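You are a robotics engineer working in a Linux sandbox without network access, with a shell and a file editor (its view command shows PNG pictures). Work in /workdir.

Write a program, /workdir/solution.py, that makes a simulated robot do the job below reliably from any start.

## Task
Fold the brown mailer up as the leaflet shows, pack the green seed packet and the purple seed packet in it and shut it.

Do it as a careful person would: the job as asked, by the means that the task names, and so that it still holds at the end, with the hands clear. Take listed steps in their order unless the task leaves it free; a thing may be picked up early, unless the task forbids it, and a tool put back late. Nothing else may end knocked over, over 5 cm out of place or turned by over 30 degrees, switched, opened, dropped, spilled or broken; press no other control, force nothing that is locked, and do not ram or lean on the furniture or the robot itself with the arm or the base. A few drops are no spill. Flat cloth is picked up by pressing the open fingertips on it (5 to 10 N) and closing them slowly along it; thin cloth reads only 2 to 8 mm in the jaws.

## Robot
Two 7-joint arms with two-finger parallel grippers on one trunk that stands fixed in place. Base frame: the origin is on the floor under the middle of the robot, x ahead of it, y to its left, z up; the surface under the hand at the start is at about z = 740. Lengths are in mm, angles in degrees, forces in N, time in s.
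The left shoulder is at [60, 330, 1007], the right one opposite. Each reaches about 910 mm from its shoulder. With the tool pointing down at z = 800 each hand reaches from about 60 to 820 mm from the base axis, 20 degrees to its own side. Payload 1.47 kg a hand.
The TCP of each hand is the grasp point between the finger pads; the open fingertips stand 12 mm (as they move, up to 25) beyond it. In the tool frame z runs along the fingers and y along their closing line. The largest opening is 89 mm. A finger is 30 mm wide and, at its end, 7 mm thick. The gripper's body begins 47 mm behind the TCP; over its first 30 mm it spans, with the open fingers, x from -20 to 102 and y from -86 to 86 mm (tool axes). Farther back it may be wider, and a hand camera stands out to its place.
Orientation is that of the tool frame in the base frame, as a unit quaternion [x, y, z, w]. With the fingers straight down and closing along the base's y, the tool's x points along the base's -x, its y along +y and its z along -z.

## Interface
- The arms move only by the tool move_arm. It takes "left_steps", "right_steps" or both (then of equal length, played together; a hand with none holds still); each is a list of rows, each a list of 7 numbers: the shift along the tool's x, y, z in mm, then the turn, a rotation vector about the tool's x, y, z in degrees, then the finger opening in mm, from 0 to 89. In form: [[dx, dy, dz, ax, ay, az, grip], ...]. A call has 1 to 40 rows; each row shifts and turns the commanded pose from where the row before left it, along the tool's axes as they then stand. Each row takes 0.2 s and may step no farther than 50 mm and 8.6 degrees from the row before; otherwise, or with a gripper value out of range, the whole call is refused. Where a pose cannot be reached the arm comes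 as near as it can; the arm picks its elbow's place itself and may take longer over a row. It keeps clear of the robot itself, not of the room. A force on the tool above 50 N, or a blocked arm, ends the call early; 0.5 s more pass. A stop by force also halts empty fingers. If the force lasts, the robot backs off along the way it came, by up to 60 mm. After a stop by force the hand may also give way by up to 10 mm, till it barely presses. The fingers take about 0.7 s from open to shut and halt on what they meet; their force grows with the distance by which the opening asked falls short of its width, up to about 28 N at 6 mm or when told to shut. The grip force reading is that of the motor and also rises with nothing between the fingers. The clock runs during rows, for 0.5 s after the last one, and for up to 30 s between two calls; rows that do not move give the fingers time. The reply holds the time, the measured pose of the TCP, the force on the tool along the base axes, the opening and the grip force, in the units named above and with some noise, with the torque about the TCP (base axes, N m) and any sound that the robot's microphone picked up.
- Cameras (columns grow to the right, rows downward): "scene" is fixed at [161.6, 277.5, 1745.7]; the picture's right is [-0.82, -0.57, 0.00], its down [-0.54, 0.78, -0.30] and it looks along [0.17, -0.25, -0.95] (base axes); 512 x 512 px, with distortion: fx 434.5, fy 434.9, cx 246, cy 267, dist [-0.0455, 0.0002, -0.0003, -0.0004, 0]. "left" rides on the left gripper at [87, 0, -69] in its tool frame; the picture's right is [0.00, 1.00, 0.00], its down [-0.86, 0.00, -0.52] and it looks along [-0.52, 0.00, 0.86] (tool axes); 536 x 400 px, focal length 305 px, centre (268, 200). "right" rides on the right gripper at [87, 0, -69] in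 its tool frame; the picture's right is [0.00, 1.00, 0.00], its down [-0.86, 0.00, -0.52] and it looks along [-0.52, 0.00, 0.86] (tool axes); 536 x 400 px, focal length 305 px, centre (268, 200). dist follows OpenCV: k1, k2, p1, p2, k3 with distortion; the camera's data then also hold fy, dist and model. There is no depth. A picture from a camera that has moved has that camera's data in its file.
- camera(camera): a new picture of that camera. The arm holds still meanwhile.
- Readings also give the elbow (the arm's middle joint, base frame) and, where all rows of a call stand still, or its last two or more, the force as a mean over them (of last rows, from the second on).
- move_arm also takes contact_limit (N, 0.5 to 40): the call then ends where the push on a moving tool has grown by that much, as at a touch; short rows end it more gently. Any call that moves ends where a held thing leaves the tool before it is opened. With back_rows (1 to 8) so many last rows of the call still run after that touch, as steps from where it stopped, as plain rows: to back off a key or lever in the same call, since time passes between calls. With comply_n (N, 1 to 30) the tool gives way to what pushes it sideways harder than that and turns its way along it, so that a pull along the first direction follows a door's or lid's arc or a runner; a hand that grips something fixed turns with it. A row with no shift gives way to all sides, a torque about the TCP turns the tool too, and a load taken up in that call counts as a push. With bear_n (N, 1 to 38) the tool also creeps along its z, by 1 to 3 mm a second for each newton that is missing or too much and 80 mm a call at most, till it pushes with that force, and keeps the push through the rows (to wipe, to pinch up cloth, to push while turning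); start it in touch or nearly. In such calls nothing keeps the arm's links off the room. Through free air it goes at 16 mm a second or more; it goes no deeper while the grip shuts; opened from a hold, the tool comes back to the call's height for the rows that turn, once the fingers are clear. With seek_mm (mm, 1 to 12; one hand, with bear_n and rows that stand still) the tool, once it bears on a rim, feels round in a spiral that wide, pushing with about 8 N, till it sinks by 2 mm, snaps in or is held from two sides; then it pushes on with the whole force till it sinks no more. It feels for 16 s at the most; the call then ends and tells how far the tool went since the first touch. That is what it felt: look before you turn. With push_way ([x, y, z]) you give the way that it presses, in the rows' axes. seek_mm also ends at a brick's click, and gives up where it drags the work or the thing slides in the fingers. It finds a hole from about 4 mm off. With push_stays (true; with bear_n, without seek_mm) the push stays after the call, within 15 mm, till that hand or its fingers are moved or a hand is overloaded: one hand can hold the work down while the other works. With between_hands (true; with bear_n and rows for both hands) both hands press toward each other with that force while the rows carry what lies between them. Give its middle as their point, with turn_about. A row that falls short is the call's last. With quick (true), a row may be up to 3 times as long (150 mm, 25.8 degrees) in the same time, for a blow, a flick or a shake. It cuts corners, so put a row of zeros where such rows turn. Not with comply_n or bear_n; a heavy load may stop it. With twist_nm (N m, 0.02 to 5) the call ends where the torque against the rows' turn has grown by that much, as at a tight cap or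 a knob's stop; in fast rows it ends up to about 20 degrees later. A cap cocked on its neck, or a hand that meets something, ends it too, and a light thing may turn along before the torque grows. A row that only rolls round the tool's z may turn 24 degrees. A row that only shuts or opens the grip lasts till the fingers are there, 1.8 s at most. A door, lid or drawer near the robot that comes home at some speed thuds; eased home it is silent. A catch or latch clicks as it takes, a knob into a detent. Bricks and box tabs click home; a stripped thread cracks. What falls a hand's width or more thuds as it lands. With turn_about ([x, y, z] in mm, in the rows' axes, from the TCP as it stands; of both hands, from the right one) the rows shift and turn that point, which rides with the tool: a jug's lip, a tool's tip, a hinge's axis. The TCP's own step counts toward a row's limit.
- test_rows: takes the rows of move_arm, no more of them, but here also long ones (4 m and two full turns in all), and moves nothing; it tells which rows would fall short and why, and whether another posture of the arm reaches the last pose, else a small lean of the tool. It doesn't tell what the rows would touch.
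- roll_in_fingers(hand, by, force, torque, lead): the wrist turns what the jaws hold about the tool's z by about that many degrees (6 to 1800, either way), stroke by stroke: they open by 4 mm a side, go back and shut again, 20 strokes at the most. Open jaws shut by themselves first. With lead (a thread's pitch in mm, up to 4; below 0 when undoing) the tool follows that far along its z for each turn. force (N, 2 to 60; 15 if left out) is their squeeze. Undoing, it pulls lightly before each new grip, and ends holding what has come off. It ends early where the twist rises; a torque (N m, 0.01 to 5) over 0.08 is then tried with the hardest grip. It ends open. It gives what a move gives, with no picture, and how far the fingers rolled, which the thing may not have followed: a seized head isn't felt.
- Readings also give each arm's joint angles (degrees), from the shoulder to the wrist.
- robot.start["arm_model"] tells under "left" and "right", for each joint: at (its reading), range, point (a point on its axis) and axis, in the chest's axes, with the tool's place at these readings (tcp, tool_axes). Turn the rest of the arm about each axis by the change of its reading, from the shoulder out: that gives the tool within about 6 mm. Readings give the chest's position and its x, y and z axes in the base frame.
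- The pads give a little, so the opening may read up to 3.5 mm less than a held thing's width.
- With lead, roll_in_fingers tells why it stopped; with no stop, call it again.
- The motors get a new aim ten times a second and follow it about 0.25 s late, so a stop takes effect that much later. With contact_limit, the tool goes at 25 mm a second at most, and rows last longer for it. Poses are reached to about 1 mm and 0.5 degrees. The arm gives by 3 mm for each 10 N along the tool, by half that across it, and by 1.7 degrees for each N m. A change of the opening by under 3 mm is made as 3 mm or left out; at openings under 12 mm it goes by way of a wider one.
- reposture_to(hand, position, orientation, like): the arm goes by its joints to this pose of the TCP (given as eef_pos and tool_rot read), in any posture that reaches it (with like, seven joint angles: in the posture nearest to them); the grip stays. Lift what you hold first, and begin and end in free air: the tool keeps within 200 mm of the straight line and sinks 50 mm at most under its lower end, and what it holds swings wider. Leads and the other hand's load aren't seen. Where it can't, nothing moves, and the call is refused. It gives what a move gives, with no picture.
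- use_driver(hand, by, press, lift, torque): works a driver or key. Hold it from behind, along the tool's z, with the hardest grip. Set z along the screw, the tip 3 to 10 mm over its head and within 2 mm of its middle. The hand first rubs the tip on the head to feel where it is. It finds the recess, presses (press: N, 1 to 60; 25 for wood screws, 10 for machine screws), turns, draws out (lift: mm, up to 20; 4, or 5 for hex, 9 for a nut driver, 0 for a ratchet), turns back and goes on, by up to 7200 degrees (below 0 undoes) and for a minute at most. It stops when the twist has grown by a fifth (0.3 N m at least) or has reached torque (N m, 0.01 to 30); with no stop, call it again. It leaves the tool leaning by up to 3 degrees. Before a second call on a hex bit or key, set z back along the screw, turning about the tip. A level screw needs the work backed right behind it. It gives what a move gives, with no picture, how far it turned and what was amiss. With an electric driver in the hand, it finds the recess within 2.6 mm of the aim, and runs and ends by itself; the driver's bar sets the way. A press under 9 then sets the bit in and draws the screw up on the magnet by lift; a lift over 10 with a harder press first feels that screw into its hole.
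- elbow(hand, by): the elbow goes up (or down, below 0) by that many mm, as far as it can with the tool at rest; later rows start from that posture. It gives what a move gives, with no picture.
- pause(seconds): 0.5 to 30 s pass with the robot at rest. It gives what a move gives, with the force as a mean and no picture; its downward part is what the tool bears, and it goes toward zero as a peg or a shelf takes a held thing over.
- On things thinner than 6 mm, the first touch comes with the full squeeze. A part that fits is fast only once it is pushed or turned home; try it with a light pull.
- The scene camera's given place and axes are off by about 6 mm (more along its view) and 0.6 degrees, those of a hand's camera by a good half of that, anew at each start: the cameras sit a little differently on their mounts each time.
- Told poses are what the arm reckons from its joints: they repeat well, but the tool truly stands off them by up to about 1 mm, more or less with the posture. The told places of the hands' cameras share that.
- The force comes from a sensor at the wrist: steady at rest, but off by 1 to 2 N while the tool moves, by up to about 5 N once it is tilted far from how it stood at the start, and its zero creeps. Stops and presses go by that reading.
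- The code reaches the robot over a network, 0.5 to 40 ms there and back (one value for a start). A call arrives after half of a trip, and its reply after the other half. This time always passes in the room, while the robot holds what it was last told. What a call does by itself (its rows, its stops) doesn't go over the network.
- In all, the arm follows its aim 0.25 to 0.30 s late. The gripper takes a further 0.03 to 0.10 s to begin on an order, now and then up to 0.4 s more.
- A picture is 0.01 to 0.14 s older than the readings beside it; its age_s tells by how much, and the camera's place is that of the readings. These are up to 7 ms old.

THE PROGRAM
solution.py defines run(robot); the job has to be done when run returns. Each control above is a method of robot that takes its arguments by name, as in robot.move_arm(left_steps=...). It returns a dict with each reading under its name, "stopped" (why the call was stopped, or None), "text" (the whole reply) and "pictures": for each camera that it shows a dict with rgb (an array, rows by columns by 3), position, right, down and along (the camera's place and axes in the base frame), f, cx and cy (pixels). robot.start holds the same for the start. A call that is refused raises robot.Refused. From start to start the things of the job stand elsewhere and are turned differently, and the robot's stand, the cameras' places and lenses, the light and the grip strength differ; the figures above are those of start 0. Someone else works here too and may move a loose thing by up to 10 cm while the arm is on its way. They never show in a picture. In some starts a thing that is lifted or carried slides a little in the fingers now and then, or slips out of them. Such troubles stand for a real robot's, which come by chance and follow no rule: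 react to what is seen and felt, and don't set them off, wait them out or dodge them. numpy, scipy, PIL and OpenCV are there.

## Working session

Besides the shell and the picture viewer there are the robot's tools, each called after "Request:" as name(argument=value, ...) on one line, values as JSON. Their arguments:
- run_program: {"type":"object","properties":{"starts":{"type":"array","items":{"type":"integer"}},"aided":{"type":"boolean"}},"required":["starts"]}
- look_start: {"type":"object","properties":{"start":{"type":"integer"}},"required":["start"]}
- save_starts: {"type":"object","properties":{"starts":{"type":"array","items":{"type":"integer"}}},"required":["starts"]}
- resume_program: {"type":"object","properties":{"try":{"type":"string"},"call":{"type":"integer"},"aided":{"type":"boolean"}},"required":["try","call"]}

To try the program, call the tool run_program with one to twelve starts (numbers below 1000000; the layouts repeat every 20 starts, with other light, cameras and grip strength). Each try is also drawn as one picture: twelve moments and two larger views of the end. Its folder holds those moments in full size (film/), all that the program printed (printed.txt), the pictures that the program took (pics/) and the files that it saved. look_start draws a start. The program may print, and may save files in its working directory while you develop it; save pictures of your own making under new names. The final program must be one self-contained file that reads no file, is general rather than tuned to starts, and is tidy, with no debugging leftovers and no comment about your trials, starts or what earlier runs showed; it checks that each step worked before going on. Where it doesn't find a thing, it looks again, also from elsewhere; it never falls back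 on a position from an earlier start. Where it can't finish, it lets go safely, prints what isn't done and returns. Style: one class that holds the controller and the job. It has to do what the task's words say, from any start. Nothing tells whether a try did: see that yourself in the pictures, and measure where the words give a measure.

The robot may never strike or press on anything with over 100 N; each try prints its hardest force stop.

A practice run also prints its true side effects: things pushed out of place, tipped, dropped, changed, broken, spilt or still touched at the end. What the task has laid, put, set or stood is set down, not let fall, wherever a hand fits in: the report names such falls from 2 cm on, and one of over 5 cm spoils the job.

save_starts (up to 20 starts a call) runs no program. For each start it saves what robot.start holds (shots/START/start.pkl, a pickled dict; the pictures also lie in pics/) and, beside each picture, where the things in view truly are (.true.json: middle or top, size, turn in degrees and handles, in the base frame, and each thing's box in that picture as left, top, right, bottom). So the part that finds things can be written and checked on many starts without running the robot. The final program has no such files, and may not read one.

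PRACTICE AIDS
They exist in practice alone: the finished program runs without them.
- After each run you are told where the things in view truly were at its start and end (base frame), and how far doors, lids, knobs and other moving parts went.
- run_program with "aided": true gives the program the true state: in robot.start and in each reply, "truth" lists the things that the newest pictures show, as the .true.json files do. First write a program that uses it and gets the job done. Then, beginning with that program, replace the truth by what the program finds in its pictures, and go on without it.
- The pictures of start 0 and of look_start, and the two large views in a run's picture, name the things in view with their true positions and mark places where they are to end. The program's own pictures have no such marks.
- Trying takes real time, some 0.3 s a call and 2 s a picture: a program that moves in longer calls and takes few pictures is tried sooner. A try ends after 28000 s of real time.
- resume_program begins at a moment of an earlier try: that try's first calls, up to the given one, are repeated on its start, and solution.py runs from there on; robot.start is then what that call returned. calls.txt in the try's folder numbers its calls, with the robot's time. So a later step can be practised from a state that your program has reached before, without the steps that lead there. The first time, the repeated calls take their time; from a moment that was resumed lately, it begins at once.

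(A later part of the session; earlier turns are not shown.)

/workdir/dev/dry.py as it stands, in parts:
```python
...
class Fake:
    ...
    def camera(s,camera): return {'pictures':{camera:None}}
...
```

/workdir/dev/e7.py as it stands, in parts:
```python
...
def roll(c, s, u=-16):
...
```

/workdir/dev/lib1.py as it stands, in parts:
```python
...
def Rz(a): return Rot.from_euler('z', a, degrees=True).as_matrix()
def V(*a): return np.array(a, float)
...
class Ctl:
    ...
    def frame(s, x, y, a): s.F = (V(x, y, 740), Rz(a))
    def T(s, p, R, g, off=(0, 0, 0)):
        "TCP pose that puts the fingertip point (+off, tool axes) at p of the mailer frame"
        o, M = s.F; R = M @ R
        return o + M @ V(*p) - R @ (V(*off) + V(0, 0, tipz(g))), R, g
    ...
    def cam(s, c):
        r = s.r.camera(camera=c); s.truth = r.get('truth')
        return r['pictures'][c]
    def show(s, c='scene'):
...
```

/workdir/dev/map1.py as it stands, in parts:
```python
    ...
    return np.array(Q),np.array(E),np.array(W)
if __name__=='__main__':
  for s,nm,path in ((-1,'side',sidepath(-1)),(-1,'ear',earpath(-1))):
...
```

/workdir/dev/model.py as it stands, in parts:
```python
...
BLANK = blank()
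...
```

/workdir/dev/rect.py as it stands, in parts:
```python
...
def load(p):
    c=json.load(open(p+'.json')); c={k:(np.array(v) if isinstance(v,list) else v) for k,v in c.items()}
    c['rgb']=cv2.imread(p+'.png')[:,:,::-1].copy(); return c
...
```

View /tmp/m.png

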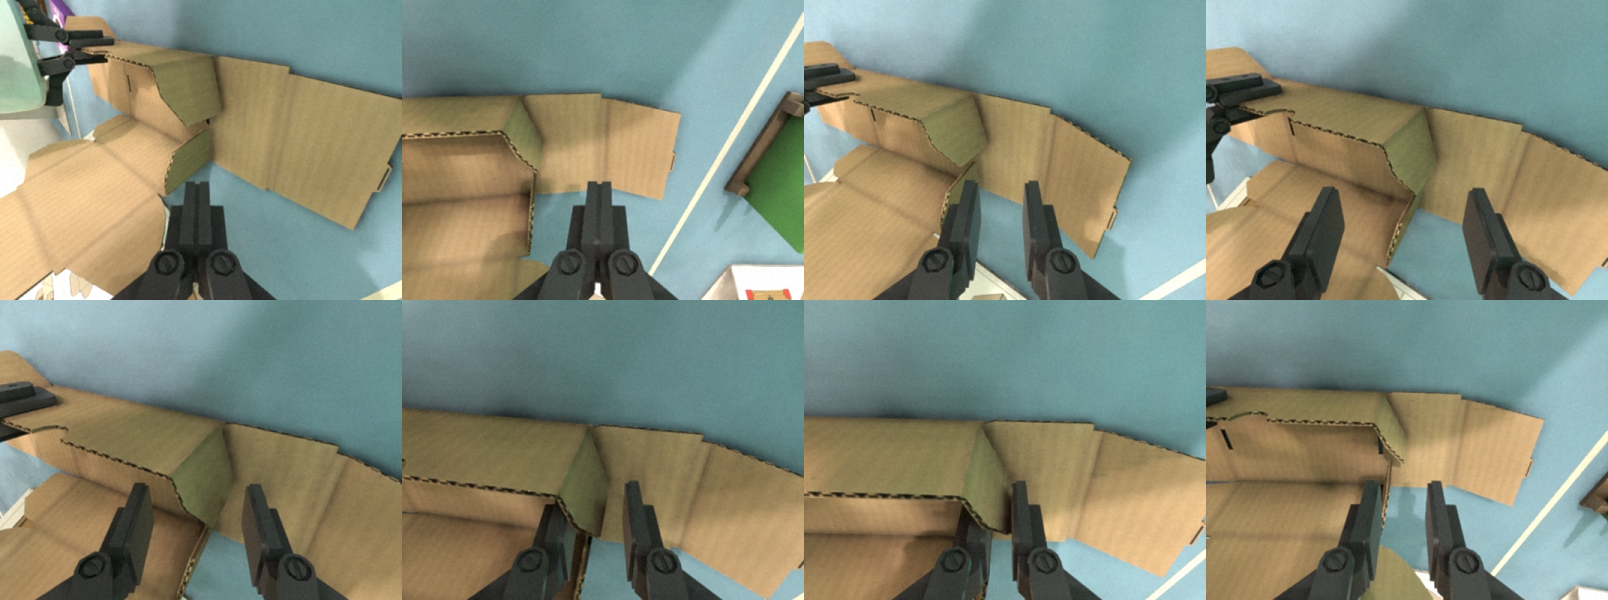

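```bash
cd /workdir; for r in 019 021 022; do echo == $r; cut -c1-150 runs/${r}_start7/printed.txt | head -48; done
```

```text
== 019
posture right [ 65.8   6.6  -0.1 120.5  -2.8  51.8 -24.6] 0.0 [58.5, 6.7, 7.5, 120.4, -4.1, 52.0, -23.7] [-0.1 -0.1 -0.2] None
posture left [18.6 24.7 -0.1 99.3 14.6 98.9 17.1] 0.0 [18.2, 24.5, 0.4, 99.4, 14.3, 98.7, 17.3] [0.1 0.1 0.1] None
9s l tip[31.4 -0.3 19. ] e[ 0.1 -0.4  0.4] 0.3 F[ 1.2 -1.6 -0.6] w88.9 
10s l tip[31.8 -0.4 13.5] e[ 0.3 -0.4  2. ] 1.0 F[-0.9  0.5  3.9] w88.9 
settle l 6 tip [32.  -0.3 12.7] [-2.9  1.2 22.4] [-3.8  1.7 25.6] [-2.6  0.3 24.8] [-1.2  1.1 24.5]
16s r tip[-71.3 -30.2   5.8] e[-0.8 -0.2 -0.1] 0.2 F[-0.2 -0.1  0.3] w88.9 
17s r tip[-70.9 -29.5   2.4] e[-0.4  0.5  1.5] 0.1 F[-0.  -0.4  2.2] w88.9 
settle r 1 tip [-70.9 -29.5   2.2] [-0.  -0.4  2.2] [-0.9  0.2  3.8]
19s r tip[-64.  -28.9   2.3] e[-2.3  1.1  1.6] 0.4 F[-4.5  0.3  4.3] w89.3 
push [-4.5  0.3  4.3] [-6.8  0.1  3.8] [-10.4  -0.3   4.9]
22s r tip[-42.1 -30.2  46. ] e[-6.2 -0.2 -0.5] 1.0 F[-8.2 -2.2  3.3] w89.3 
   T FW=46 [([344.0, 142.0, 741.0], -87.0, 0)]
23s r tip[-70.5 -30.3  38.4] e[-0.8 -0.3  0.1] 0.1 F[ 0.1  0.2 -0.4] w88.9 
   T FW=18 [([344.0, 142.0, 741.0], -87.0, 0)]
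24s r tip[-80.1 -30.4  13.5] e[-0.8 -0.4  0.7] 0.2 F[-0.1 -0.1 -0.5] w50.2 
30s r tip[-3.6 -0.1 39.1] e[-0.8 -0.1  2.2] 0.4 F[-3.6 -2.8  3.3] w24.3 
   T FW=136 LFE=-2 RFE=-2 [([344.0, 142.0, 741.0], -87.0, 0)]
31s r tip[-1.7  0.  36.9] e[-1.4  0.1  3.1] 0.5 F[-4.6 -4.5  6.4] w24.3 
   T FW=139 LFE=-7 RFE=-7 [([344.0, 142.0, 741.0], -87.0, 0)]
32s r tip[-0.5  0.2 35.4] e[-2.1  0.3  4.3] 0.5 F[-5.  -5.1  7.7] w24.3 
   T FW=142 LFE=-14 RFE=-14 [([344.0, 142.0, 741.0], -87.0, 0)]
   !! hands [7.9]
33s r tip[ 0.9 -0.2 34. ] e[-2.4 -0.1  5.7] 0.5 F[-6.1 -5.3  9.9] w24.7 
   T FW=144 LFE=-19 RFE=-19 [([344.0, 142.0, 741.0], -87.0, 0)]
   !! hands [6.9]
34s r tip[ 2.2  0.  31.7] e[-2.4  0.1  6.5] 0.7 F[-8.  -7.6 12.7] w24.7 
   T FW=147 LFE=-28 RFE=-28 [([344.0, 142.0, 741.0], -87.0, 0)]
   !! hands [6.5]
34s r tip[ 2.3  0.  28.7] e[-3.6  0.1  6.4] 0.7 F[-9.4 -8.3 14.1] w25.5 
   T FW=150 LFE=-38 RFE=-38 [([344.0, 143.0, 741.0], -87.0, 0)]
   T FW=156 LFE=-62 RFE=-62 [([344.0, 143.0, 741.0], -87.0, 0)]
   !! hands [ 6.5 23.2 47.3 64.9]
67s r tip[-55.  -24.6  49.7] e[-0.5 -0.   0.2] 0.1 F[ 0.1 -0.1 -0.5] w23.9 
   T FW=90 LFE=-35 RFE=-35 [([344.0, 143.0, 741.0], -87.0, 0)]
69s r tip[-55.1 -24.4 130.1] e[-0.6  0.1  0.6] 0.2 F[ 0.2 -0.3 -0.4] w23.9 
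settle l 2 tip [30.1  1.4 13.3] [ 1.8  0.4 22.3] [ 3.7 -1.1 11.8] [2.7 0.1 7.5]
72s l tip[25.8  2.5 89.6] e[0.2 0.  0.1] 0.0 F[-0.3  0.2 -0.4] w88.9 
   T FW=90 LFE=-35 RFE=-35 [([343.0, 143.0, 742.0], -87.0, 0)]
76s l tip[ -0.2 169.5  79.5] e[-0.2 -0.5 -0.4] 0.3 F[-2.   1.6  0. ] w60.0 
77s l tip[  0.1 157.9  14.4] e[ 0.1 -0.4  0. ] 0.3 F[-1.6  1.7  0.3] w60.0 
78s l tip[  0.4 158.3   9.4] e[ 0.4 -0.1  1.9] 0.2 F[-2.  -0.3  6.5] w60.4 
settle l 7 tip [  0.  158.1   8.3] [-2.1 -1.1 20.2] [-2.1 -1.8 22.6] [-2.3 -1.8 22.4] [-0.8  0.  19. ]
86s r tip[148.7  60.4 100.2] e[-1.2  0.4  0.2] 0.3 F[0.  0.3 0. ] w88.9 
88s r tip[151.   78.2   6.3] e[-0.8  0.3  0.4] 0.3 F[0.2 0.1 0.6] w88.9 
89s r tip[151.5  78.8   2.4] e[-0.4  0.9  1.5] 0.3 F[-1.1  0.8  1.8] w88.9 
settle r 4 tip [151.6  78.8   2.3] [-0.7  0.4  2.4] [-0.9  0.5  2.4] [-0.8  0.4  2.4] [-0.3  0.5  3. ]
93s r tip[146.7  74.4   2. ] e[ 3.2 -0.4  2.3] 0.7 F[5.7 2.3 2. ] w89.3 
push [5.7 2.3 2. ] [5.6 2.1 1.9] [6.4 2.8 1.3]
== 021
76s r tip[  -0.6 -158.8   14. ] e[-0.6 -0.4 -0.4] F[-0.3 -0.2  0. ] w60.0 
77s r tip[   0.5 -158.1    9.4] e[0.6 0.3 2. ] F[-0.9 -1.1  5.4] w60.4 
settle r 6 tip [   0.4 -157.9    8.8] [-2.1 -1.2 17.9] [-2.5 -1.5 19.9] [-1.  -0.5 17.5] [-1.2 -0.5 18.9]
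85s l tip[151.9 -78.    6.1] e[ 0.1 -0.1  0.2] F[ 0.1 -0.1  0.1] w88.9 
86s l tip[151.6 -78.    2.1] e[-0.3 -0.1  1.2] F[-0.6  0.7  1.6] w88.9 
settle l 0 tip [151.6 -78.    2.1] [-0.6  0.7  1.6]
88s l tip[147.8 -76.2   1.9] e[ 1.5 -0.4  1. ] F[ 3.2 -0.6  1. ] w88.9 
push [ 3.2 -0.6  1. ] [ 3.8 -1.4  0.4]
90s l tip[128.  -75.5  80. ] e[1.7 0.  1.3] F[ 4.8 -0.5  0.7] w88.9 
   T BW=19 FW=90 RFE=-35 RLW=4 lid=14 [([341.0, 143.0, 742.0], -87.0, 0)]
92s l tip[ 70.7 -75.3 120.8] e[-0.2  0.2  0.1] F[ 0.3 -0.7 -0.1] w88.9 
   T BW=4 FW=90 RFE=-35 lid=12 [([341.0, 143.0, 742.0], -86.0, 0)]
94s l tip[-24.3 -75.3 132.8] e[-0.3  0.2 -0.4] F[ 0.3 -0.7 -0.3] w88.9 
   T BW=4 FW=90 LFE=-35 RFE=-35 lid=12 [([341.0, 143.0, 742.0], -87.0, 0)]
   T BW=4 FW=90 LFE=-35 RFE=-35 lid=12 [([341.0, 143.0, 742.0], -87.0, 0)]
96s l tip[ 129.  -109.7  200.1] e[-1.   0.3  0.1] F[-0.3  0.1 -0.4] w88.9 
   T BW=4 FW=90 RFE=-35 lid=12 [([341.0, 143.0, 742.0], -87.0, 0)]
98s l tip[161.6 -91.4  66.5] e[-0.2  0.5  0. ] F[ 0.   0.  -0.2] w0.0 
102s l tip[ 15.  -91.9 112.7] e[-0.1  0.1  0. ] F[ 0.3 -0.5 -0.3] w0.0 
   T BW=4 FW=90 RFE=-35 lid=12 [([341.0, 143.0, 742.0], -87.0, 0)]
105s l tip[ 19.3 -15.2  31.5] e[-0.3 -0.3  0.7] F[ 0.4 -0.4 -0.4] w0.0 
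   T BW=4 FW=90 LFE=-35 RFE=-35 lid=12 [([341.0, 143.0, 742.0], -87.0, 0)]
106s l tip[ 16.3 -15.2  28.2] e[-0.6 -0.3  0.6] F[ 0.3 -0.7 -0.7] w0.0 
   T BW=4 FW=90 RFE=-35 lid=12 [([341.0, 143.0, 742.0], -87.0, 0)]
107s l tip[ 14.7 -15.1  25.4] e[-0.5 -0.1  0.5] F[ 0.5 -0.6 -0.4] w0.0 
   T BW=4 FW=90 RFE=-35 lid=12 [([341.0, 143.0, 742.0], -87.0, 0)]
107s l tip[ 12.9 -15.2  22.4] e[-0.6 -0.2  0.3] F[ 0.3 -0.5 -0.5] w0.0 
   T BW=4 FW=90 RFE=-35 lid=12 [([341.0, 143.0, 742.0], -87.0, 0)]
108s l tip[ 11.4 -15.2  19.1] e[-0.6 -0.2 -0.1] F[ 0.4 -0.6 -0.5] w0.0 
   T BW=4 FW=90 RFE=-35 lid=12 [([341.0, 143.0, 742.0], -87.0, 0)]
109s l tip[ 10.  -15.4  16.6] e[-0.7 -0.5  0.5] F[ 0.5 -0.6 -0.6] w0.0 
   T BW=4 FW=90 RFE=-35 lid=12 [([341.0, 143.0, 742.0], -87.0, 0)]
   T BW=4 FW=90 RFE=-35 lid=12 [([341.0, 143.0, 742.0], -87.0, 0)]
   T BW=4 FW=90 RFE=-35 lid=12 [([341.0, 143.0, 742.0], -87.0, 0)]
   T BW=4 FW=90 RFE=-35 lid=12 [([341.0, 143.0, 742.0], -87.0, 0)]
   T BW=4 FW=90 RFE=-35 lid=12 [([341.0, 143.0, 742.0], -87.0, 0)]
236s l tip[143.9 -15.5 241.9] e[-0.4 -0.5  0.3] F[ 0.1 -0.4  0. ] w0.0 
   T BW=4 FW=90 RFE=-35 lid=12 [([341.0, 143.0, 742.0], -87.0, 0)]
settle r 2 tip [   2.  -158.     9.4] [-1.5  0.4 18.8] [ 0.4  1.  12.7] [0.9 1.3 8.2]
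239s r tip[  -0.5 -160.1   50. ] e[  0.   -0.3 -34.4] F[0.  0.5 0.3] w60.0 stopped in row 3 (right hand): the held thing left the tool; the comma
240s l tip[143.3 -15.3 281.7] e[-1.  -0.4  0.1] F[ 0.4 -0.2 -0.5] w0.0 
   T BW=4 FW=90 RFE=-35 lid=12 [([341.0, 143.0, 745.0], -87.0, 4)]
== 022
73s l tip[64.6 -0.3 18.8] e[ 0.2 -0.3  0.2] F[ 1.3 -1.8 -0.5] w88.9 
74s l tip[65.2 -0.3 13.6] e[ 0.7 -0.3  2.1] F[-1.9  0.8  5.6] w88.9 
settle l 5 tip [65.3 -0.3 13.2] [-2.3  1.2 13.5] [-2.9  1.9 16.2] [-0.7 -0.3 12.7] [-1.7  0.1 15.4]
80s r tip[-50.4   0.6  30.7] e[0.5 0.5 0.7] F[0.  0.2 0.4] w30.0 
81s r tip[-48.5   0.   31.3] e[ 2.2 -0.   1.1] F[2.6 0.6 0. ] w2.7 
85s r tip[ -1.8  -0.4 115.4] e[ 0.2 -0.4  0.3] F[ 0.2 -0.2 -5.8] w3.0 
   T BW=57 FW=32 LFE=-35 RFE=-35 lid=1 [([367.0, 144.0, 784.0], -87.0, 58)]
88s r tip[-48.8   0.1  34.7] e[2.  0.1 4.5] F[ 1.7 -2.6  1. ] w3.0 
settle l 2 tip [64.6  0.2 13.2] [-2.4  0.6 15.8] [-0.3 -0.5 10.2] [1.  0.2 7.4]
90s l tip[61.2  1.  70.5] e[-0.6 -0.1 -0.5] F[-0.1  0.5 -0.3] w88.9 
   T BW=10 FW=89 LFE=-35 RFE=-35 [([342.0, 143.0, 742.0], -87.0, 1)]
96s l tip[194.5 -94.7   6.1] e[ 0.7  0.4 -0.7] F[1.5 0.5 0.2] w0.0 
96s l tip[189.1 -95.   25.7] e[ 0.7  0.  -0.4] F[0.2 0.2 0.4] w0.0 
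   T BW=19 FW=89 LFE=-35 RFE=-35 [([340.0, 143.0, 742.0], -87.0, 1)]
98s r tip[-51.4   0.4  31.5] e[-0.5  0.3  1.5] F[-0.  -0.1  0. ] w30.0 
100s r tip[-51.2  -0.5 110.5] e[-0.2 -0.6  0.5] F[-0.1 -0.2 -0.4] w30.0 
104s r tip[  -0.  -158.4   14.8] e[-0.   0.1  0.5] F[-0.  -0.1  0.2] w60.0 
106s r tip[  -0.  -158.1    9.4] e[-0.   0.4  2. ] F[-1.2 -1.3  5.2] w60.4 
settle r 6 tip [   0.4 -158.     9. ] [-3.1 -1.6 15.9] [-2.7 -0.9 17.4] [-2.7 -0.9 17.7] [-1.8  0.3 16.9]
112s l tip[146.1 -94.8  85.7] e[-0.4  0.2 -1.4] F[-1.1  0.4 -0.5] w0.0 
   T BW=43 FW=78 RFE=-35 RLW=4 lid=6 [([337.0, 145.0, 742.0], -88.0, 0)]
114s l tip[ 81.5 -95.  117.5] e[-0.5 -0.  -1.2] F[-1.1  0.6  0. ] w0.0 
   T BW=72 FW=78 RFE=-35 RLW=6 [([337.0, 145.0, 742.0], -88.0, 0)]
115s l tip[ 13.8 -95.2 114.5] e[-0.3 -0.2 -1. ] F[-1.4  0.9 -0.2] w0.0 
   T BW=102 FW=78 RFE=-35 RLW=5 lid=8 [([337.0, 145.0, 742.0], -88.0, 0)]
118s l tip[ 20.3 -14.7  30.9] e[0.6 0.3 0.1] F[-0.4  1.2  2.2] w0.0 
   T BW=132 FW=78 RFE=-35 RLW=1 lid=1 [([337.0, 145.0, 741.0], -88.0, 0)]
119s l tip[ 18.3 -14.8  28.9] e[1.2 0.2 1.3] F[1.  1.6 4.8] w0.0 
   T BW=136 FW=78 LBE=-1 RBE=-1 RFE=-35 RLW=1 lid=1 [([337.0, 145.0, 741.0], -88.0, 0)]
120s l tip[ 17.1 -14.8  27.5] e[1.9 0.3 2.6] F[-0.2  2.7  9.2] w0.0 
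   T BW=138 FW=78 LBE=-3 RBE=-3 RFE=-35 RLW=1 lid=1 [([337.0, 145.0, 741.0], -88.0, 0)]
121s l tip[ 16.6 -14.9  26.2] e[3.  0.1 4.1] F[ 0.5  2.9 10.9] w0.0 
   T BW=140 FW=78 LBE=-6 RBE=-6 RFE=-35 RLW=1 lid=1 [([337.0, 145.0, 741.0], -88.0, 0)]
121s l tip[ 15.8 -15.2  25.1] e[ 3.6 -0.2  5.9] F[ 0.6  2.3 14.4] w0.0 
   T BW=142 FW=78 LBE=-9 RBE=-9 RFE=-35 RLW=1 lid=1 [([337.0, 145.0, 741.0], -88.0, 0)]
   T BW=146 FW=78 LBE=-23 RBE=-23 RFE=-34 RLW=1 lid=1 [([337.0, 145.0, 741.0], -87.0, 0)]
   T BW=146 FW=78 LBE=-23 RBE=-23 RFE=-34 RLW=1 lid=1 [([336.0, 145.0, 741.0], -87.0, 0)]
   T BW=146 FW=78 LBE=-23 RBE=-23 RFE=-34 RLW=1 lid=1 [([336.0, 145.0, 741.0], -87.0, 0)]
217s l tip[101.8 -14.8 148.4] e[-0.2  0.2 -0.4] F[-2.4  0.5 -0.1] w0.0 
   T BW=87 FW=78 RBE=-10 RFE=-34 RLW=1 [([336.0, 145.0, 742.0], -87.0, 0)]
218s l tip[131.1 -14.9 248.5] e[-0.9  0.1 -0.3] F[-2.4  0.4 -0.1] w0.0 
settle r 2 tip [  -0.3 -158.4    9.3] [-1.9  0.8 16.1] [ 0.1  0.2 12.2] [0.8 1.6 7.6]
221s r tip[  -3.4 -159.9   50.2] e[ -0.1  -0.1 -34.5] F[-0.3  0.2 -0.5] w60.0 stopped in row 3 (right hand): the held thing left the tool; the comma
   T BW=87 FW=78 RBE=-10 RFE=-34 RLW=1 [([336.0, 144.0, 742.0], -87.0, 0)]
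```

```bash
cd /workdir; cat runs/039_start15/pics/015_right.json; python - <<'E'
import cv2,json,numpy as np,glob
src=''.join(open(f'/workdir/dev/{n}.py').read() for n in ('lib1','geom','model'))
exec(src)
f='runs/039_start15/pics/015_right'
im=cv2.imread(f+'.png'); c=json.load(open(f+'.json'))
S=3; us=np.arange(-130,280,1/S); vs=np.arange(220,-220,-1/S); U,W=np.meshgrid(us,vs)
P=np.stack([U,W,U*0+3],-1)@Rz(61).T+V(470,44,740)
X=(P-V(*c['position']))@np.array([c['right'],c['down'],c['along']]).T
o=cv2.remap(im,(X[...,0]/X[...,2]*305+267.5).astype('f4'),(X[...,1]/X[...,2]*305+199.5).astype('f4'),cv2.INTER_CUBIC)
for n,b in BLANK.items():
    q=np.array(b[3],float); cv2.polylines(o,[np.c_[(q[:,0]+130)*S,(220-q[:,1])*S].astype('i4')],True,(0,0,255),1)
cv2.imwrite('/tmp/m.png',o[:760])
for s in range(20):
  out=[]
  for h in ('left','right'):
    a=cv2.GaussianBlur(cv2.imread(f'shots/{s}/pics/000_{h}.png' if glob.glob(f'shots/{s}/pics/000_{h}.png') else glob.glob(f'shots/{s}/pics/*{h}.png')[0]).astype('f4'),(0,0),1)[...,::-1].reshape(-1,3); t=a.sum(1); ch=(a[:,0]-a[:,2])/t
    out.append(str(np.median(a[(ch<-.05)&(t>150)],0).astype(int))+str(np.median(a[(ch>.1)&(t>250)],0).astype(int)))
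  print(s,*out)
E
```

```text
{"position": [498.6, 98.4, 1069.9], "right": [-0.4344, -0.9007, 0.001], "down": [-0.9007, 0.4344, -0.0038], "along": [0.003, -0.0027, -1.0], "f": 305.0, "cx": 268.0, "cy": 200.0, "age_s": 0.085}0 [126 156 163][210 173 124] [101 125 130][161 134  94]
1 [103 129 138][171 144 105] [125 150 158][184 152 109]
2 [113 133 135][185 142  99] [ 99 123 132][151 128  92]
3 [113 140 145][175 147 106] [ 88 117 124][149 126  58]
4 [ 93 120 131][151 128  94] [ 85 103 111][145 119  86]
5 [126 158 154][152 123  80] [114 135 135][175 146  98]
6 [111 142 153][187 159 117] [ 99 120 127][150 125  89]
7 [113 141 146][185 154 109] [ 95 120 127][169 146 106]
8 [107 130 135][168 138  97] [124 148 156][192 157 113]
9 [135 167 171][223 187 134] [141 169 175][207 175 123]
10 [140 176 186][214 181 133] [114 140 147][163 139  98]
11 [120 150 158][182 153 110] [125 147 152][186 152 103]
12 [104 125 131][170 133  96] [124 151 162][199 168 125]
13 [106 132 137][170 142 102] [123 148 155][177 146 103]
14 [ 96 121 123][153 128  87] [ 99 121 123][155 130  86]
15 [ 89 113 116][149 124  86] [108 134 142][151 126  86]
16 [ 70  93 100][120 103  74] [105 126 130][154 126  87]
17 [114 140 149][193 158 117] [115 140 149][190 158 115]
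18 [124 152 155][202 167 117] [ 85 101 103][131 106  69]
19 [ 98 129 144][154 134 101] [110 137 153][167 143 108]
```

View /tmp/m.png

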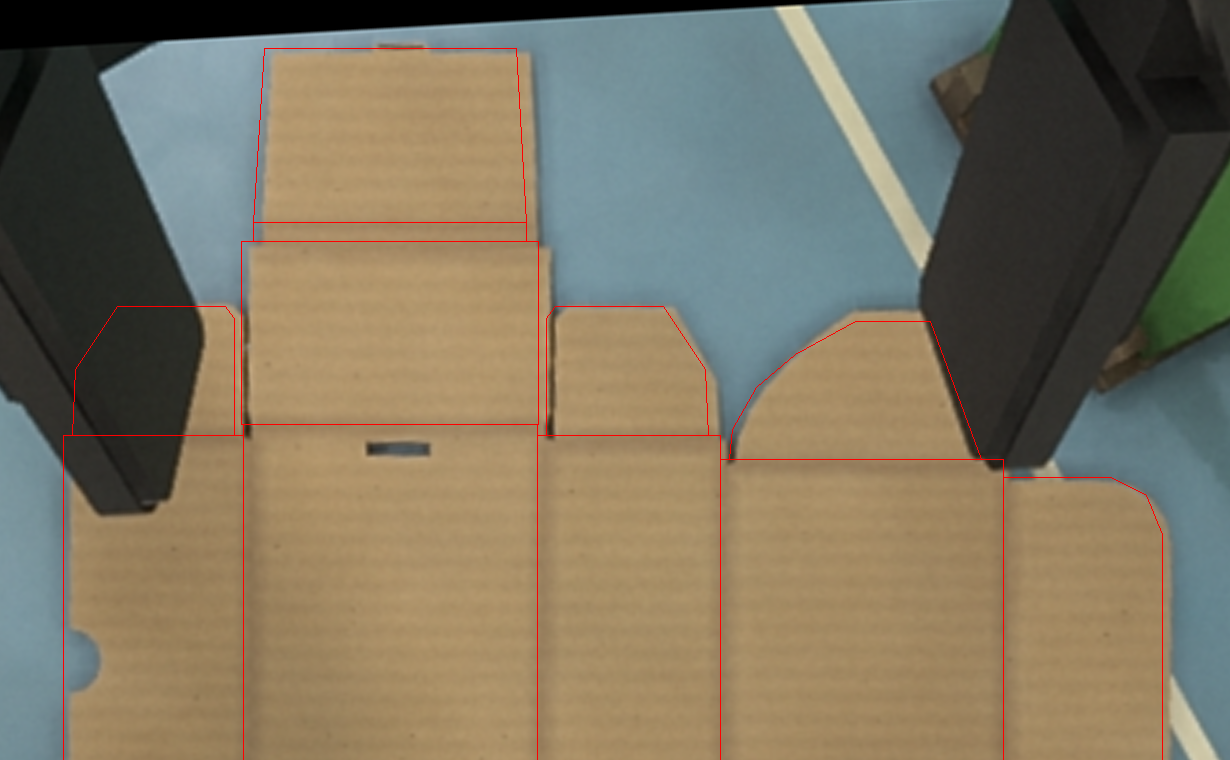

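```bash
cd /workdir; mkdir -p src; cat > src/a_geometry.py <<'E'
"""Folds a roll-end mailer from its flat blank, packs two seed packets in it and shuts it.

Lengths are in mm, angles in degrees, forces in N. A hand pose is a tuple (TCP, tool axes,
finger opening). The mailer frame has its origin on the table under the middle of the base
panel, with u toward the lid, v to the left and z up; a place is its (x, y, yaw) on the table.
"""
import cv2
import numpy as np
from scipy.spatial.transform import Rotation

SIGN = {'left': 1, 'right': -1}
OTHER = {'left': 'right', 'right': 'left'}
X, Y, Z = np.eye(3)


# ------------------------------------------------------------------------------- geometry

def vec(*values):
    return np.array(values, float)


def sind(angle):
    return np.sin(np.radians(angle))


def cosd(angle):
    return np.cos(np.radians(angle))


def unit(v):
    return v / np.maximum(np.linalg.norm(v, axis=-1, keepdims=True), 1e-9)


def dot(a, b):
    return (a * b).sum(-1)


def wrap(angle):
    return (angle + 180) % 360 - 180


def bearing(v):
    return np.degrees(np.arctan2(v[..., 1], v[..., 0]))


def turn(axis, angle):
    """Rotation matrix about a unit axis, or a stack of them for an array of angles."""
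    x, y, z = axis
    cross = np.array([[0, -z, y], [z, 0, -x], [-y, x, 0]], float)
    angle = np.asarray(angle, float)[..., None, None]
    return np.eye(3) + sind(angle) * cross + (1 - cosd(angle)) * (cross @ cross)


def turn_between(a, b):
    """Rotation vector, in the axes a, that leads from the axes a to the axes b."""
    return Rotation.from_matrix(a.T @ b).as_rotvec(degrees=True)


def grid(*axes):
    return np.stack(np.meshgrid(*axes, indexing='ij'), -1).reshape(-1, len(axes)).astype(float)


def spread(points, places):
    """Mailer-frame points as they lie at each of the places, z counted from the table."""
    places = np.atleast_2d(places)
    return points @ turn(Z, -places[:, 2]) + (places * (1, 1, 0))[:, None]


def sample(image, pixels, outside=0):
    """Interpolated values of an image at an array of (column, row) points."""
    flat = pixels.reshape(-1, 2).astype(np.float32)
    padded = np.pad(flat, ((0, 1000 - len(flat) % 1000), (0, 0))).reshape(-1, 1000, 2)
    values = cv2.remap(image, padded, None, cv2.INTER_LINEAR, borderValue=outside)
    return values.reshape(-1)[:len(flat)].reshape(pixels.shape[:-1])


# ----------------------------------------------------------------------------- the mailer

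def cut_pattern():
    """Panels of the blank: name -> (parent, point on the hinge, hinge axis, flat outline)."""
    def mirrored(half):
        return half + [(u, -v) for u, v in half[::-1]]

    panels = {
        'base': (None, (0, 0), X, mirrored([(-49, 78.5), (49, 78.5)])),
        'front wall': ('base', (-49, 0), Y,
                       mirrored([(-49, 75), (-109, 75), (-109, 10), (-102, 7), (-99.5, 2)])),
        'back wall': ('base', (49, 0), -Y, mirrored([(49, 75), (110, 75)])),
        'lid': ('back wall', (110, 0), -Y, mirrored([(110, 67), (204.5, 67)])),
        'flap': ('lid', (204.5, 0), -Y,
                 mirrored([(204.5, 61), (240, 61), (248, 59), (255, 52), (257.5, 43)])),
    }
    ear = [(52, 75), (52, 114), (55, 118), (92, 118), (107, 94), (107, 75)]
    wing = [(113, 67), (114, 77), (120, 90), (134, 104), (153, 116), (178, 116), (197, 67)]
    for side, s in SIGN.items():
        for name, parent, hinge, outline in (
                ('front ear', 'front wall', 75, [(-u, v) for u, v in ear]),
                ('back ear', 'back wall', 75, ear),
                ('wall', 'base', 78.5, [(-49.5, 78.5), (49.5, 78.5), (49.5, 139.5), (-49.5, 139.5)]),
                ('rim', side + ' wall', 139.5, [(-46, 139.5), (46, 139.5), (46, 146), (-46, 146)]),
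                ('inner wall', side + ' rim', 146, [(-46, 146), (46, 146), (43, 204), (-43, 204)]),
                ('wing', 'lid', 67, wing)):
            panels[f'{side} {name}'] = (parent, (0, s * hinge), s * X, [(u, s * v) for u, v in outline])
    return panels


CARD = 3.0
PANELS = cut_pattern()
NAMES = list(PANELS)
PLAN_CORNER = vec(-115, -210)
PACKET = vec(80, 52, 18)


def draw_plan():
    """The flat blank as a 1 mm map of panel numbers, -1 beside the card."""
    plan = np.full((420, 380), -1, np.int32)
    for number, (*_, outline) in enumerate(PANELS.values()):
        cv2.fillPoly(plan, [np.round(outline - PLAN_CORNER).astype(np.int32)], number)
    return plan


PLAN = draw_plan()


def panel_at(flat):
    column, row = np.moveaxis(np.round(flat[..., :2] - PLAN_CORNER), -1, 0)
    return PLAN[np.clip(row, 0, 419).astype(int), np.clip(column, 0, 379).astype(int)]


def outline_samples():
    """Points along all panels' edges: panel number, flat point, outward normal, cut or not."""
    found = []
    for number, (*_, outline) in enumerate(PANELS.values()):
        corners = np.c_[outline, np.full(len(outline), CARD / 2)]
        way_round = np.sign(cv2.contourArea(np.float32(outline), True))
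        for a, b in zip(corners, np.roll(corners, -1, 0)):
            count = max(1, round(np.linalg.norm(b - a) / 5))
            normal = way_round * np.cross(unit(b - a), Z)
            found += [(number, a + (b - a) * (k + 0.5) / count, normal) for k in range(count)]
    numbers, points, normals = map(np.array, zip(*found))
    return numbers, points, normals, panel_at(points + 1.6 * normals) < 0


def face_samples(spacing):
    """Points all over the panels: panel number, flat point."""
    points = grid(np.arange(-105, 260, spacing), np.arange(-200, 205, spacing), [CARD / 2])
    numbers = panel_at(points)
    return numbers[numbers >= 0], points[numbers >= 0]


EDGE_PANEL, EDGE_POINT, EDGE_NORMAL, EDGE_CUT = outline_samples()
FACE_PANEL, FACE_POINT = face_samples(16)


def folded(angles):
    """Rotations and shifts that take each panel from the flat blank to the given fold angles."""
    rotations, shifts = [np.eye(3)], [np.zeros(3)]
    for name in NAMES[1:]:
        parent, hinge, axis, _ = PANELS[name]
        rotation, shift = rotations[NAMES.index(parent)], shifts[NAMES.index(parent)]
        bend, hinge = turn(axis, angles.get(name, 0)), vec(*hinge, CARD / 2)
        rotations.append(rotation @ bend)
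        shifts.append(rotation @ (hinge - bend @ hinge) + shift)
    return np.array(rotations), np.array(shifts)


def carried(shape, numbers, flat_points):
    rotations, shifts = shape
    return np.einsum('nij,nj->ni', rotations[numbers], flat_points) + shifts[numbers]


def mailer_points(shape):
    return np.vstack([carried(shape, EDGE_PANEL[::2], EDGE_POINT[::2]), carried(shape, FACE_PANEL, FACE_POINT)])


def hanging_on(name):
    """Numbers of a panel and of all that are hinged to it further out."""
    return [NAMES.index(name)] + [n for child in NAMES if PANELS[child][0] == name for n in hanging_on(child)]


def card_depth(shape, eye, rays):
    """How far each ray runs from the eye till it meets card; infinite where it meets none."""
    rotations, shifts = shape
    origin = np.einsum('kji,kj->ki', rotations, eye - shifts)[:, None]
    rays = rays @ rotations
    depth = (CARD / 2 - origin[..., 2]) / (rays[..., 2] + 1e-9)
    hit = panel_at(origin + depth[..., None] * rays) == np.arange(len(NAMES))[:, None]
    return np.where(hit & (depth > 0), depth, np.inf).min(0)


# ------------------------------------------------------------------------------- the hand

CAMERA_AT = vec(87, 0, -69)
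CAMERA_AXES = np.array([Y, (-cosd(31), 0, -sind(31)), (-sind(31), 0, cosd(31))])
CORNERS = grid((-1, 1), (-1, 1), (-1, 1))
SKIN = np.array([p for p in grid((-1, 0, 1), (-1, 0, 1), (-1, -0.5, 0, 0.5, 1)) if abs(p).max() == 1])


def reach(opening):
    """How far the fingertips stand beyond the TCP."""
    return np.sqrt(55 ** 2 - (opening / 2 - 9) ** 2) - 30


def hand_boxes(pose):
    """The hand at a pose as boxes (middles, half sizes, axes); the last is the camera."""
    def bar(start, end, half_x, half_y):
        along = vec(0, *end) - vec(0, *start)
        axes = np.column_stack([X, np.cross(unit(along), X), unit(along)])
        return vec(0, *start) + along / 2, (half_x, half_y, np.linalg.norm(along) / 2), axes

    position, axes, opening = pose
    tip, half, square = reach(opening), opening / 2, np.eye(3)
    knuckle_y = np.interp(opening, (0, 45, 89), (46, 65, 79))
    knuckle_z = np.interp(opening, (0, 45, 89), (-38, -50, -68))
    boxes = []
    for s in (-1, 1):
        boxes += [((0, s * (half + 3), tip - 20), (15.5, 3, 20), square),
                  ((0, s * (half + 6), tip - 26), (15.5, 6, 18), square),
                  bar((s * (half + 9), tip - 44), (s * (half + 28), tip - 63), 15, 7),
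                  bar((s * (half + 9), tip - 44), (s * 20, -76), 14, 6),
                  bar((s * (half + 24), tip - 61), (s * (knuckle_y + 3), knuckle_z), 7, 6),
                  bar((s * knuckle_y, knuckle_z + 4), (s * 40, -88), 7, 6)]
    boxes += [((4, 0, -70), (25, 50, 23), square), ((1, 0, -122), (35, 48, 30), square),
              ((-46, 0, -101), (13, 17, 22), square), ((0, 0, -215), (38, 38, 65), square),
              ((55, 0, -110), (6, 6, 29), turn(Y, 59)), ((88, 0, -84), (15, 15, 15), turn(Y, -31))]
    middles, sizes, turns = (np.array(part, float) for part in zip(*boxes))
    return position + middles @ axes.T, sizes, axes @ turns


def box_points(boxes, pattern=SKIN):
    middles, sizes, axes = boxes
    return (middles[:, None] + (pattern * sizes[:, None]) @ axes.transpose(0, 2, 1)).reshape(-1, 3)


def box_distance(boxes, points):
    middles, sizes, axes = boxes
    beyond = np.abs((points - middles[:, None]) @ axes) - sizes[:, None]
    return np.linalg.norm(np.maximum(beyond, 0), axis=-1).min()


def box_depth(boxes, eye, rays, margin):
    """How far each ray runs from the eye till it meets one of the boxes, grown by a margin."""
    middles, sizes, axes = boxes
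    origin, rays = (eye - middles[:, None]) @ axes, rays @ axes + 1e-9
    a, b = (-sizes[:, None] - margin - origin) / rays, (sizes[:, None] + margin - origin) / rays
    enter, leave = np.minimum(a, b).max(-1), np.maximum(a, b).min(-1)
    return np.where((enter < leave) & (enter > 0), enter, np.inf).min(0)
E
cat > src/d_vision.py <<'E'

    # ----------------------------------------------------------------------------- seeing

    def snap(self, hand):
        """A new picture of a hand's camera, with what is needed to measure in it."""
        picture = self.robot.camera(camera=hand)['pictures'][hand]
        view = dict(picture, hand=hand, hands=[hand_boxes(self.measured(h)) for h in SIGN],
                    axes=np.array([picture['right'], picture['down'], picture['along']]))
        return self.develop(view)

    def develop(self, view):
        """Adds maps of card, table, dark cut edges and the packets' colours to a view."""
        rgb = cv2.GaussianBlur(np.float32(view['rgb']), (0, 0), 0.7) * self.white[view['hand']]
        red, green, blue = cv2.split(np.float32(rgb))
        light = red + green + blue + 1
        warmth, greenness = (red - blue) / light, green / light
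        plain = (greenness > 0.29) & (greenness < 0.43) & (light > 90)
        log_light = np.log(light + 30)
        darkness = cv2.morphologyEx(log_light, cv2.MORPH_BLACKHAT, np.ones((9, 9), np.uint8))
        view.update(warmth=warmth,
                    card=np.float32(plain & (warmth > 0.08)),
                    table=np.float32(plain & (warmth < -0.04) & (blue - red > 9)),
                    cut=cv2.GaussianBlur(np.clip(darkness / 0.45, 0, 1), (0, 0), 1),
                    green=np.float32((green > 1.2 * red) & (green > 1.35 * blue) & (light > 80)),
                    purple=np.float32((red > 1.15 * green) & (blue > 1.35 * green) & (light > 60)))
        return view

    def project(self, view, points, mount=None):
        """Pixels of base-frame points; mount holds the camera's small shift and turn."""
        mount = self.mount[view['hand']] if mount is None else mount
        seen = (points - view['position']) @ view['axes'].T
        seen = seen + np.cross(np.radians(mount[3:]), seen) + mount[:3]
        x, y = np.moveaxis(np.clip(seen[..., :2] / np.maximum(seen[..., 2:], 1e-3), -2, 2), -1, 0)
        if view.get('dist') is not None:
            k1, k2, p1, p2, k3 = view['dist']
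            r2 = x * x + y * y
            grow = 1 + r2 * (k1 + r2 * (k2 + r2 * k3))
            x, y = (x * grow + 2 * p1 * x * y + p2 * (r2 + 2 * x * x),
                    y * grow + 2 * p2 * x * y + p1 * (r2 + 2 * y * y))
        return np.stack([x * view['f'] + view['cx'], y * view.get('fy', view['f']) + view['cy']], -1) - 0.5

    def shape(self, place=None, angles=None):
        """The panels' rotations and shifts in the base frame."""
        x, y, yaw = self.place if place is None else place
        rotations, shifts = folded(self.angles if angles is None else angles)
        return turn(Z, yaw) @ rotations, shifts @ turn(Z, -yaw) + vec(x, y, self.table)

    def edges(self, view, shape, among=slice(None)):
        """The outline samples that a view shows: those against the table, and cut edges before card.

        Returns their panels, flat points, pixels, outward directions in the picture, and which of
        them stand against the table.
        """
        panels, flat, cut = EDGE_PANEL[among], EDGE_POINT[among], EDGE_CUT[among]
        eye, points = vec(*view['position']), carried(shape, panels, flat)
        outward, face = np.einsum('nij,nj->ni', shape[0][panels], EDGE_NORMAL[among]), shape[0][panels, :, 2]
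        distance, rays = np.linalg.norm(points - eye, axis=1), unit(points - eye)
        across = unit(np.cross(np.cross(face, outward), rays))
        across *= np.where(dot(across, outward) < 0, -1, 1)[:, None]
        behind = card_depth(shape, eye, unit(points + 4.5 * across - eye))
        free = np.isinf(behind)
        shown = free | (cut & (dot(outward, rays) < -0.4) & (behind > distance + 8))
        shown &= card_depth(shape, eye, rays) > distance - 5
        for boxes in view['hands']:
            shown &= box_depth(boxes, eye, rays, 3) > distance
        flat = flat + np.outer(free * np.sign(dot(across, face)), Z * CARD / 2)
        points = carried(shape, panels, flat)
        pixels = self.project(view, points)
        shown &= np.all((pixels > 6) & (pixels < vec(*view['cut'].shape[::-1]) - 7), axis=1)
        normals = unit(self.project(view, points + across) - pixels)
        return panels[shown], flat[shown], pixels[shown], normals[shown], free[shown]

    @staticmethod
    def match_edges(view, pixels, normals, free, span):
        """How far out from each pixel the picture's edge lies, and whether there is one."""
        steps = np.arange(-span - 3, span + 3.1, 0.5)
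        line = pixels[:, None] + steps[:, None] * normals[:, None]
        warmth, card, table, cut = (sample(view[key], line) for key in ('warmth', 'card', 'table', 'cut'))
        border = np.clip((warmth[:, 4:-8] - warmth[:, 8:-4]) / 0.3, 0, None) * card[:, :-12] * table[:, 12:]
        strength = np.where(free[:, None], border, cut[:, 6:-6])
        steps = steps[6:-6]
        best = (strength * (1 - 0.4 * np.abs(steps) / span)).argmax(1)
        weight = strength ** 2 * (np.abs(steps - steps[best, None]) <= 1.5) + 1e-9
        return weight @ steps / weight.sum(1), strength[np.arange(len(best)), best] > 0.3

    def fit(self, views, spans=(9, 5, 3), calibrate=False):
        """Adjusts the mailer's place and fold angles, or the camera mounts, to the views' edges.

        Returns the share of the edges in view that the pictures bear out.
        """
        names = [] if calibrate else [n for n in NAMES[1:] if not n.endswith('rim')]
        hands = list(SIGN) if calibrate else []
        values = np.r_[self.place, [self.angles[n] for n in names], np.ravel([self.mount[h] for h in hands])]
        prior = np.r_[values[:3 + len(names)], np.zeros(6 * len(hands))]
        leeway = np.r_[50, 50, 30, [2.5] * len(names), [3, 3, 3, 0.4, 0.4, 0.4] * len(hands)]

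        def unpack(v):
            return (v[:3], {**self.angles, **dict(zip(names, v[3:]))},
                    {**self.mount, **dict(zip(hands, v[3 + len(names):].reshape(-1, 6)))})

        def misses(v):
            place, angles, mount = unpack(v)
            shape = self.shape(place, angles)
            return np.concatenate([
                dot(self.project(view, carried(shape, panels, flat), mount[view['hand']]) - targets, normals)
                for view, panels, flat, targets, normals in matches])

        for span in spans:
            matches, expected = [], 0
            for view in views:
                panels, flat, pixels, normals, free = self.edges(view, self.shape())
                offset, found = self.match_edges(view, pixels, normals, free, span)
                targets = pixels + offset[:, None] * normals
                matches.append((view, panels[found], flat[found], targets[found], normals[found]))
                known = sum(sample(view[key], pixels + 4 * normals) for key in ('card', 'table')) > 0.5
                expected += (found | known).sum()
            miss = misses(values)
            if len(miss) < 30:
                return 0.0
            slopes = np.column_stack([(misses(values + 0.01 * e) - miss) / 0.01 for e in np.eye(len(values))])
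            change = np.zeros(len(values))
            for width in np.linspace(span, span / 3, 6):
                weight = 0.3 / (1 + ((miss + slopes @ change) / width) ** 2) ** 2
                change = np.linalg.solve(slopes.T * weight @ slopes + np.diag(leeway ** -2.0),
                                         (prior - values) / leeway ** 2 - slopes.T * weight @ miss)
            values = values + change
            self.place, self.angles, self.mount = unpack(values)
        return (np.abs(misses(values)) < 1.5).sum() / expected

    def search(self, views, middle, extent):
        """Moves the mailer to the place within middle +- extent where it covers card best."""
        points = carried(folded(self.angles), FACE_PANEL[::2], FACE_POINT[::2])
        maps = [cv2.blur(1.5 * view['card'] - 0.5 * view['table'] - 0.5, (7, 7)) for view in views]
        for extent, step in ((extent, (20, 20, 12)), ((20, 20, 12), (5, 5, 3))):
            places = middle + grid(*(np.arange(-e, e + 1, s) for e, s in zip(extent, step)))
            scores = [sum(sample(image, self.project(view, spread(points, part) + self.table * Z), -0.4).sum(1)
                          for view, image in zip(views, maps))
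                      for part in np.array_split(places, len(places) // 2000 + 1)]
            middle = places[np.concatenate(scores).argmax()]
        self.place = vec(*middle[:2], wrap(middle[2]))

    def scan(self, view, name, low, high):
        """Sets a fold's angle to the one between low and high that the view bears out best."""
        among = np.isin(EDGE_PANEL, hanging_on(name))
        angles, scores = np.arange(low, high + 1, 2.0), []
        for angle in angles:
            shape = self.shape(angles={**self.angles, name: angle})
            _, _, pixels, normals, free = self.edges(view, shape, among)
            score = sample(view['cut'], pixels[~free]).sum() - 0.3 * (~free).sum()
            for step in (2.5, 6):
                inner, outer = pixels[free] - step * normals[free], pixels[free] + step * normals[free]
                score += 0.5 * (sample(view['card'], inner) * sample(view['table'], outer)
                                - 0.5 * sample(view['table'], inner) - 0.5 * sample(view['card'], outer)).sum()
            scores.append(score)
        self.angles[name] = angles[np.argmax(scores)]
        return max(scores)
E
cat > dev/vt1.py <<'E'
import json,glob,sys,time
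src=open('/workdir/src/a_geometry.py').read()+'\nclass Packer:\n'+open('/workdir/src/d_vision.py').read()
exec(src); np.set_printoptions(precision=2,suppress=True,linewidth=160)
def load(c,f):
    d=json.load(open(f[:-4]+'.json')); hand=f[:-4].split('_')[-1]; axes=np.array([d['right'],d['down'],d['along']])
    R=axes.T@CAMERA_AXES; p=vec(*d['position'])-R@CAMERA_AT
    return c.develop(dict(d,rgb=cv2.imread(f)[...,::-1],hand=hand,axes=axes,hands=[hand_boxes((p,R,89))]))
def new():
    c=Packer(); c.white={h:np.ones(3) for h in SIGN}; c.mount={h:np.zeros(6) for h in SIGN}; c.table=740; c.angles={n:0 for n in NAMES}; return c
if __name__=='__main__':
  acc=[]
  for s,tr in ((15,(470,44,61)),(19,(499,180,42)),(1,(348,59,-11)),(12,(486,199,-30))):
    c=new(); vs=[load(c,f) for f in sorted(glob.glob(f'/workdir/runs/039_start{s}/pics/0*.png')) if '000_' not in f and 'scene' not in f]
    t=time.time(); c.search(vs[:2],vec(450,50,0),(260,400,180)); print(tr,c.place,round(time.time()-t,1))
    q=c.fit(vs,(12,9,6,4,3,3),True); print('  ',round(q,2),c.place,c.mount['left'],c.mount['right'],round(time.time()-t,1))
    for v in vs:
        panels, flat, pixels, normals, free = c.edges(v, c.shape()); off,found=c.match_edges(v,pixels,normals,free,4)
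        acc+=[(*f[:2],o*(v['position'][2]-743)/305) for f,o,k in zip(flat,off,found) if k]
  acc=np.array(acc); acc[:,1]=abs(acc[:,1]); keys=sorted({(round(a,1),round(b,1)) for a,b,_ in acc})
  print(' '.join(f'({a:.0f},{b:.0f}){np.median(acc[(abs(acc[:,0]-a)<.1)&(abs(acc[:,1]-b)<.1),2]):+.1f}' for a,b in keys))
E
python dev/vt1.py
```

```text
(470, 44, 61) [460.  55.  60.] 1.0
   0.84 [469.78  45.2   60.75] [ 0.94  1.61  1.99 -0.16 -0.52  0.35] [-1.87 -2.69 -0.51  0.03  0.25  0.12] 1.2
(499, 180, 42) [495. 185.  42.] 0.8
   0.91 [498.76 180.91  41.85] [ 1.6  -2.32 -8.88  0.06  0.15 -0.07] [-5.68 -2.69  0.99 -0.54  0.2  -0.26] 1.1
(348, 59, -11) [345.  60.  -9.] 0.8
   0.89 [348.91  58.5  -10.86] [ 1.53  2.25 -6.07 -0.3  -0.14  0.09] [ 3.23  1.25  2.03 -0.26 -0.1   0.01] 1.0
(486, 199, -30) [485. 200. -30.] 0.8
   0.83 [484.59 198.7  -30.24] [-0.22 -1.39 -6.68 -0.33 -0.05  0.07] [-4.81  1.21  1.8  -0.11  0.31  0.18] 1.0
(-109,12)-0.0 (-109,18)+0.1 (-109,22)+0.2 (-109,28)+0.2 (-109,32)+0.3 (-109,38)+0.3 (-109,42)+0.2 (-109,48)+0.2 (-109,52)+0.2 (-109,58)+0.2 (-109,62)+0.1 (-109,68)+0.1 (-109,72)-0.1 (-107,9)-1.0 (-107,77)+0.2 (-107,82)-0.2 (-107,87)-0.4 (-107,92)-0.7 (-106,96)-0.6 (-104,8)-0.7 (-103,100)-0.5 (-101,4)-0.6 (-101,104)-0.3 (-100,0)-0.6 (-98,108)-0.2 (-96,112)-0.1 (-93,116)-0.0 (-89,118)+0.8 (-84,118)+1.1 (-79,118)+1.2 (-74,118)+1.2 (-68,118)+1.1 (-63,118)+1.2 (-58,118)+1.1 (-50,122)+0.8 (-50,127)+0.8 (-50,132)+0.7 (-50,137)+0.2 (-47,140)+0.0 (-46,143)-0.1 (-46,148)-0.1 (-46,153)+0.1 (-45,158)+0.1 (-45,163)+0.1 (-45,168)+0.1 (-45,173)+0.2 (-44,177)+0.2 (-44,182)+0.1 (-44,187)+0.3 (-44,192)+0.3 (-43,197)+0.3 (-43,202)-0.1 (-40,204)-0.8 (-35,204)-0.5 (-30,204)-0.6 (-25,204)-0.5 (-20,204)-0.4 (-15,204)-0.3 (-10,204)+0.3 (-5,204)+2.1 (0,204)+2.1 (5,204)+2.3 (10,204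)+0.6 (15,204)-0.1 (20,204)-0.2 (25,204)-0.2 (30,204)-0.2 (35,204)-0.2 (40,204)-0.3 (43,202)+0.1 (43,197)+0.2 (44,192)+0.2 (44,187)+0.2 (44,182)+0.3 (44,177)+0.3 (45,173)+0.3 (45,168)+0.2 (45,163)+0.2 (45,158)+0.2 (46,153)+0.1 (46,148)+0.0 (46,143)+0.1 (47,140)+0.0 (50,122)+0.9 (50,127)+0.9 (50,132)+0.8 (50,137)+0.6 (58,118)+1.0 (63,118)+0.9 (68,118)+1.0 (74,118)+1.0 (79,118)+0.9 (84,118)+1.0 (89,118)+0.7 (93,116)-0.0 (96,112)-0.0 (98,108)-0.1 (101,104)-0.3 (103,100)-0.6 (106,96)-0.8 (107,77)+0.0 (107,82)-0.1 (107,87)-0.3 (107,92)-0.8 (115,79)+0.6 (117,84)+0.8 (119,88)+0.3 (122,92)+0.4 (125,95)+0.7 (129,99)+1.1 (132,102)+0.9 (136,106)+1.2 (141,108)+1.8 (146,112)+2.2 (151,114)+2.4 (156,116)+1.9 (160,116)+1.9 (166,116)+2.0 (170,116)+1.9 (176,116)+1.9 (179,114)+1.0 (181,109)+1.0 (182,105)+0.8 (184,100)+0.7 (186,96)+0.6 (188,92)+0.5 (189,87)+0.4 (191,83)+0.2 (193,78)+0.1 (194,74)+0.0 (196,69)-0.0 (197,67)+0.9 (202,67)-0.2 (204,64)-1.0 (207,61)+1.0 (212,61)+0.8 (217,61)+0.9 (222,61)+0.9 (227,61)+0.9 (232,61)+0.9 (238,61)+0.5 (242,60)+0.2 (246,60)-0.3 (250,57)-0.4 (253,54)-0.8 (256,50)-0.5 (257,45)-0.3 (258,0)+0.1 (258,5)+0.1 (258,10)+0.1 (258,15)+0.0 (258,20)+0.1 (258,25)+0.1 (258,30)+0.1 (258,35)+0.1 (258,40)-0.0
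```

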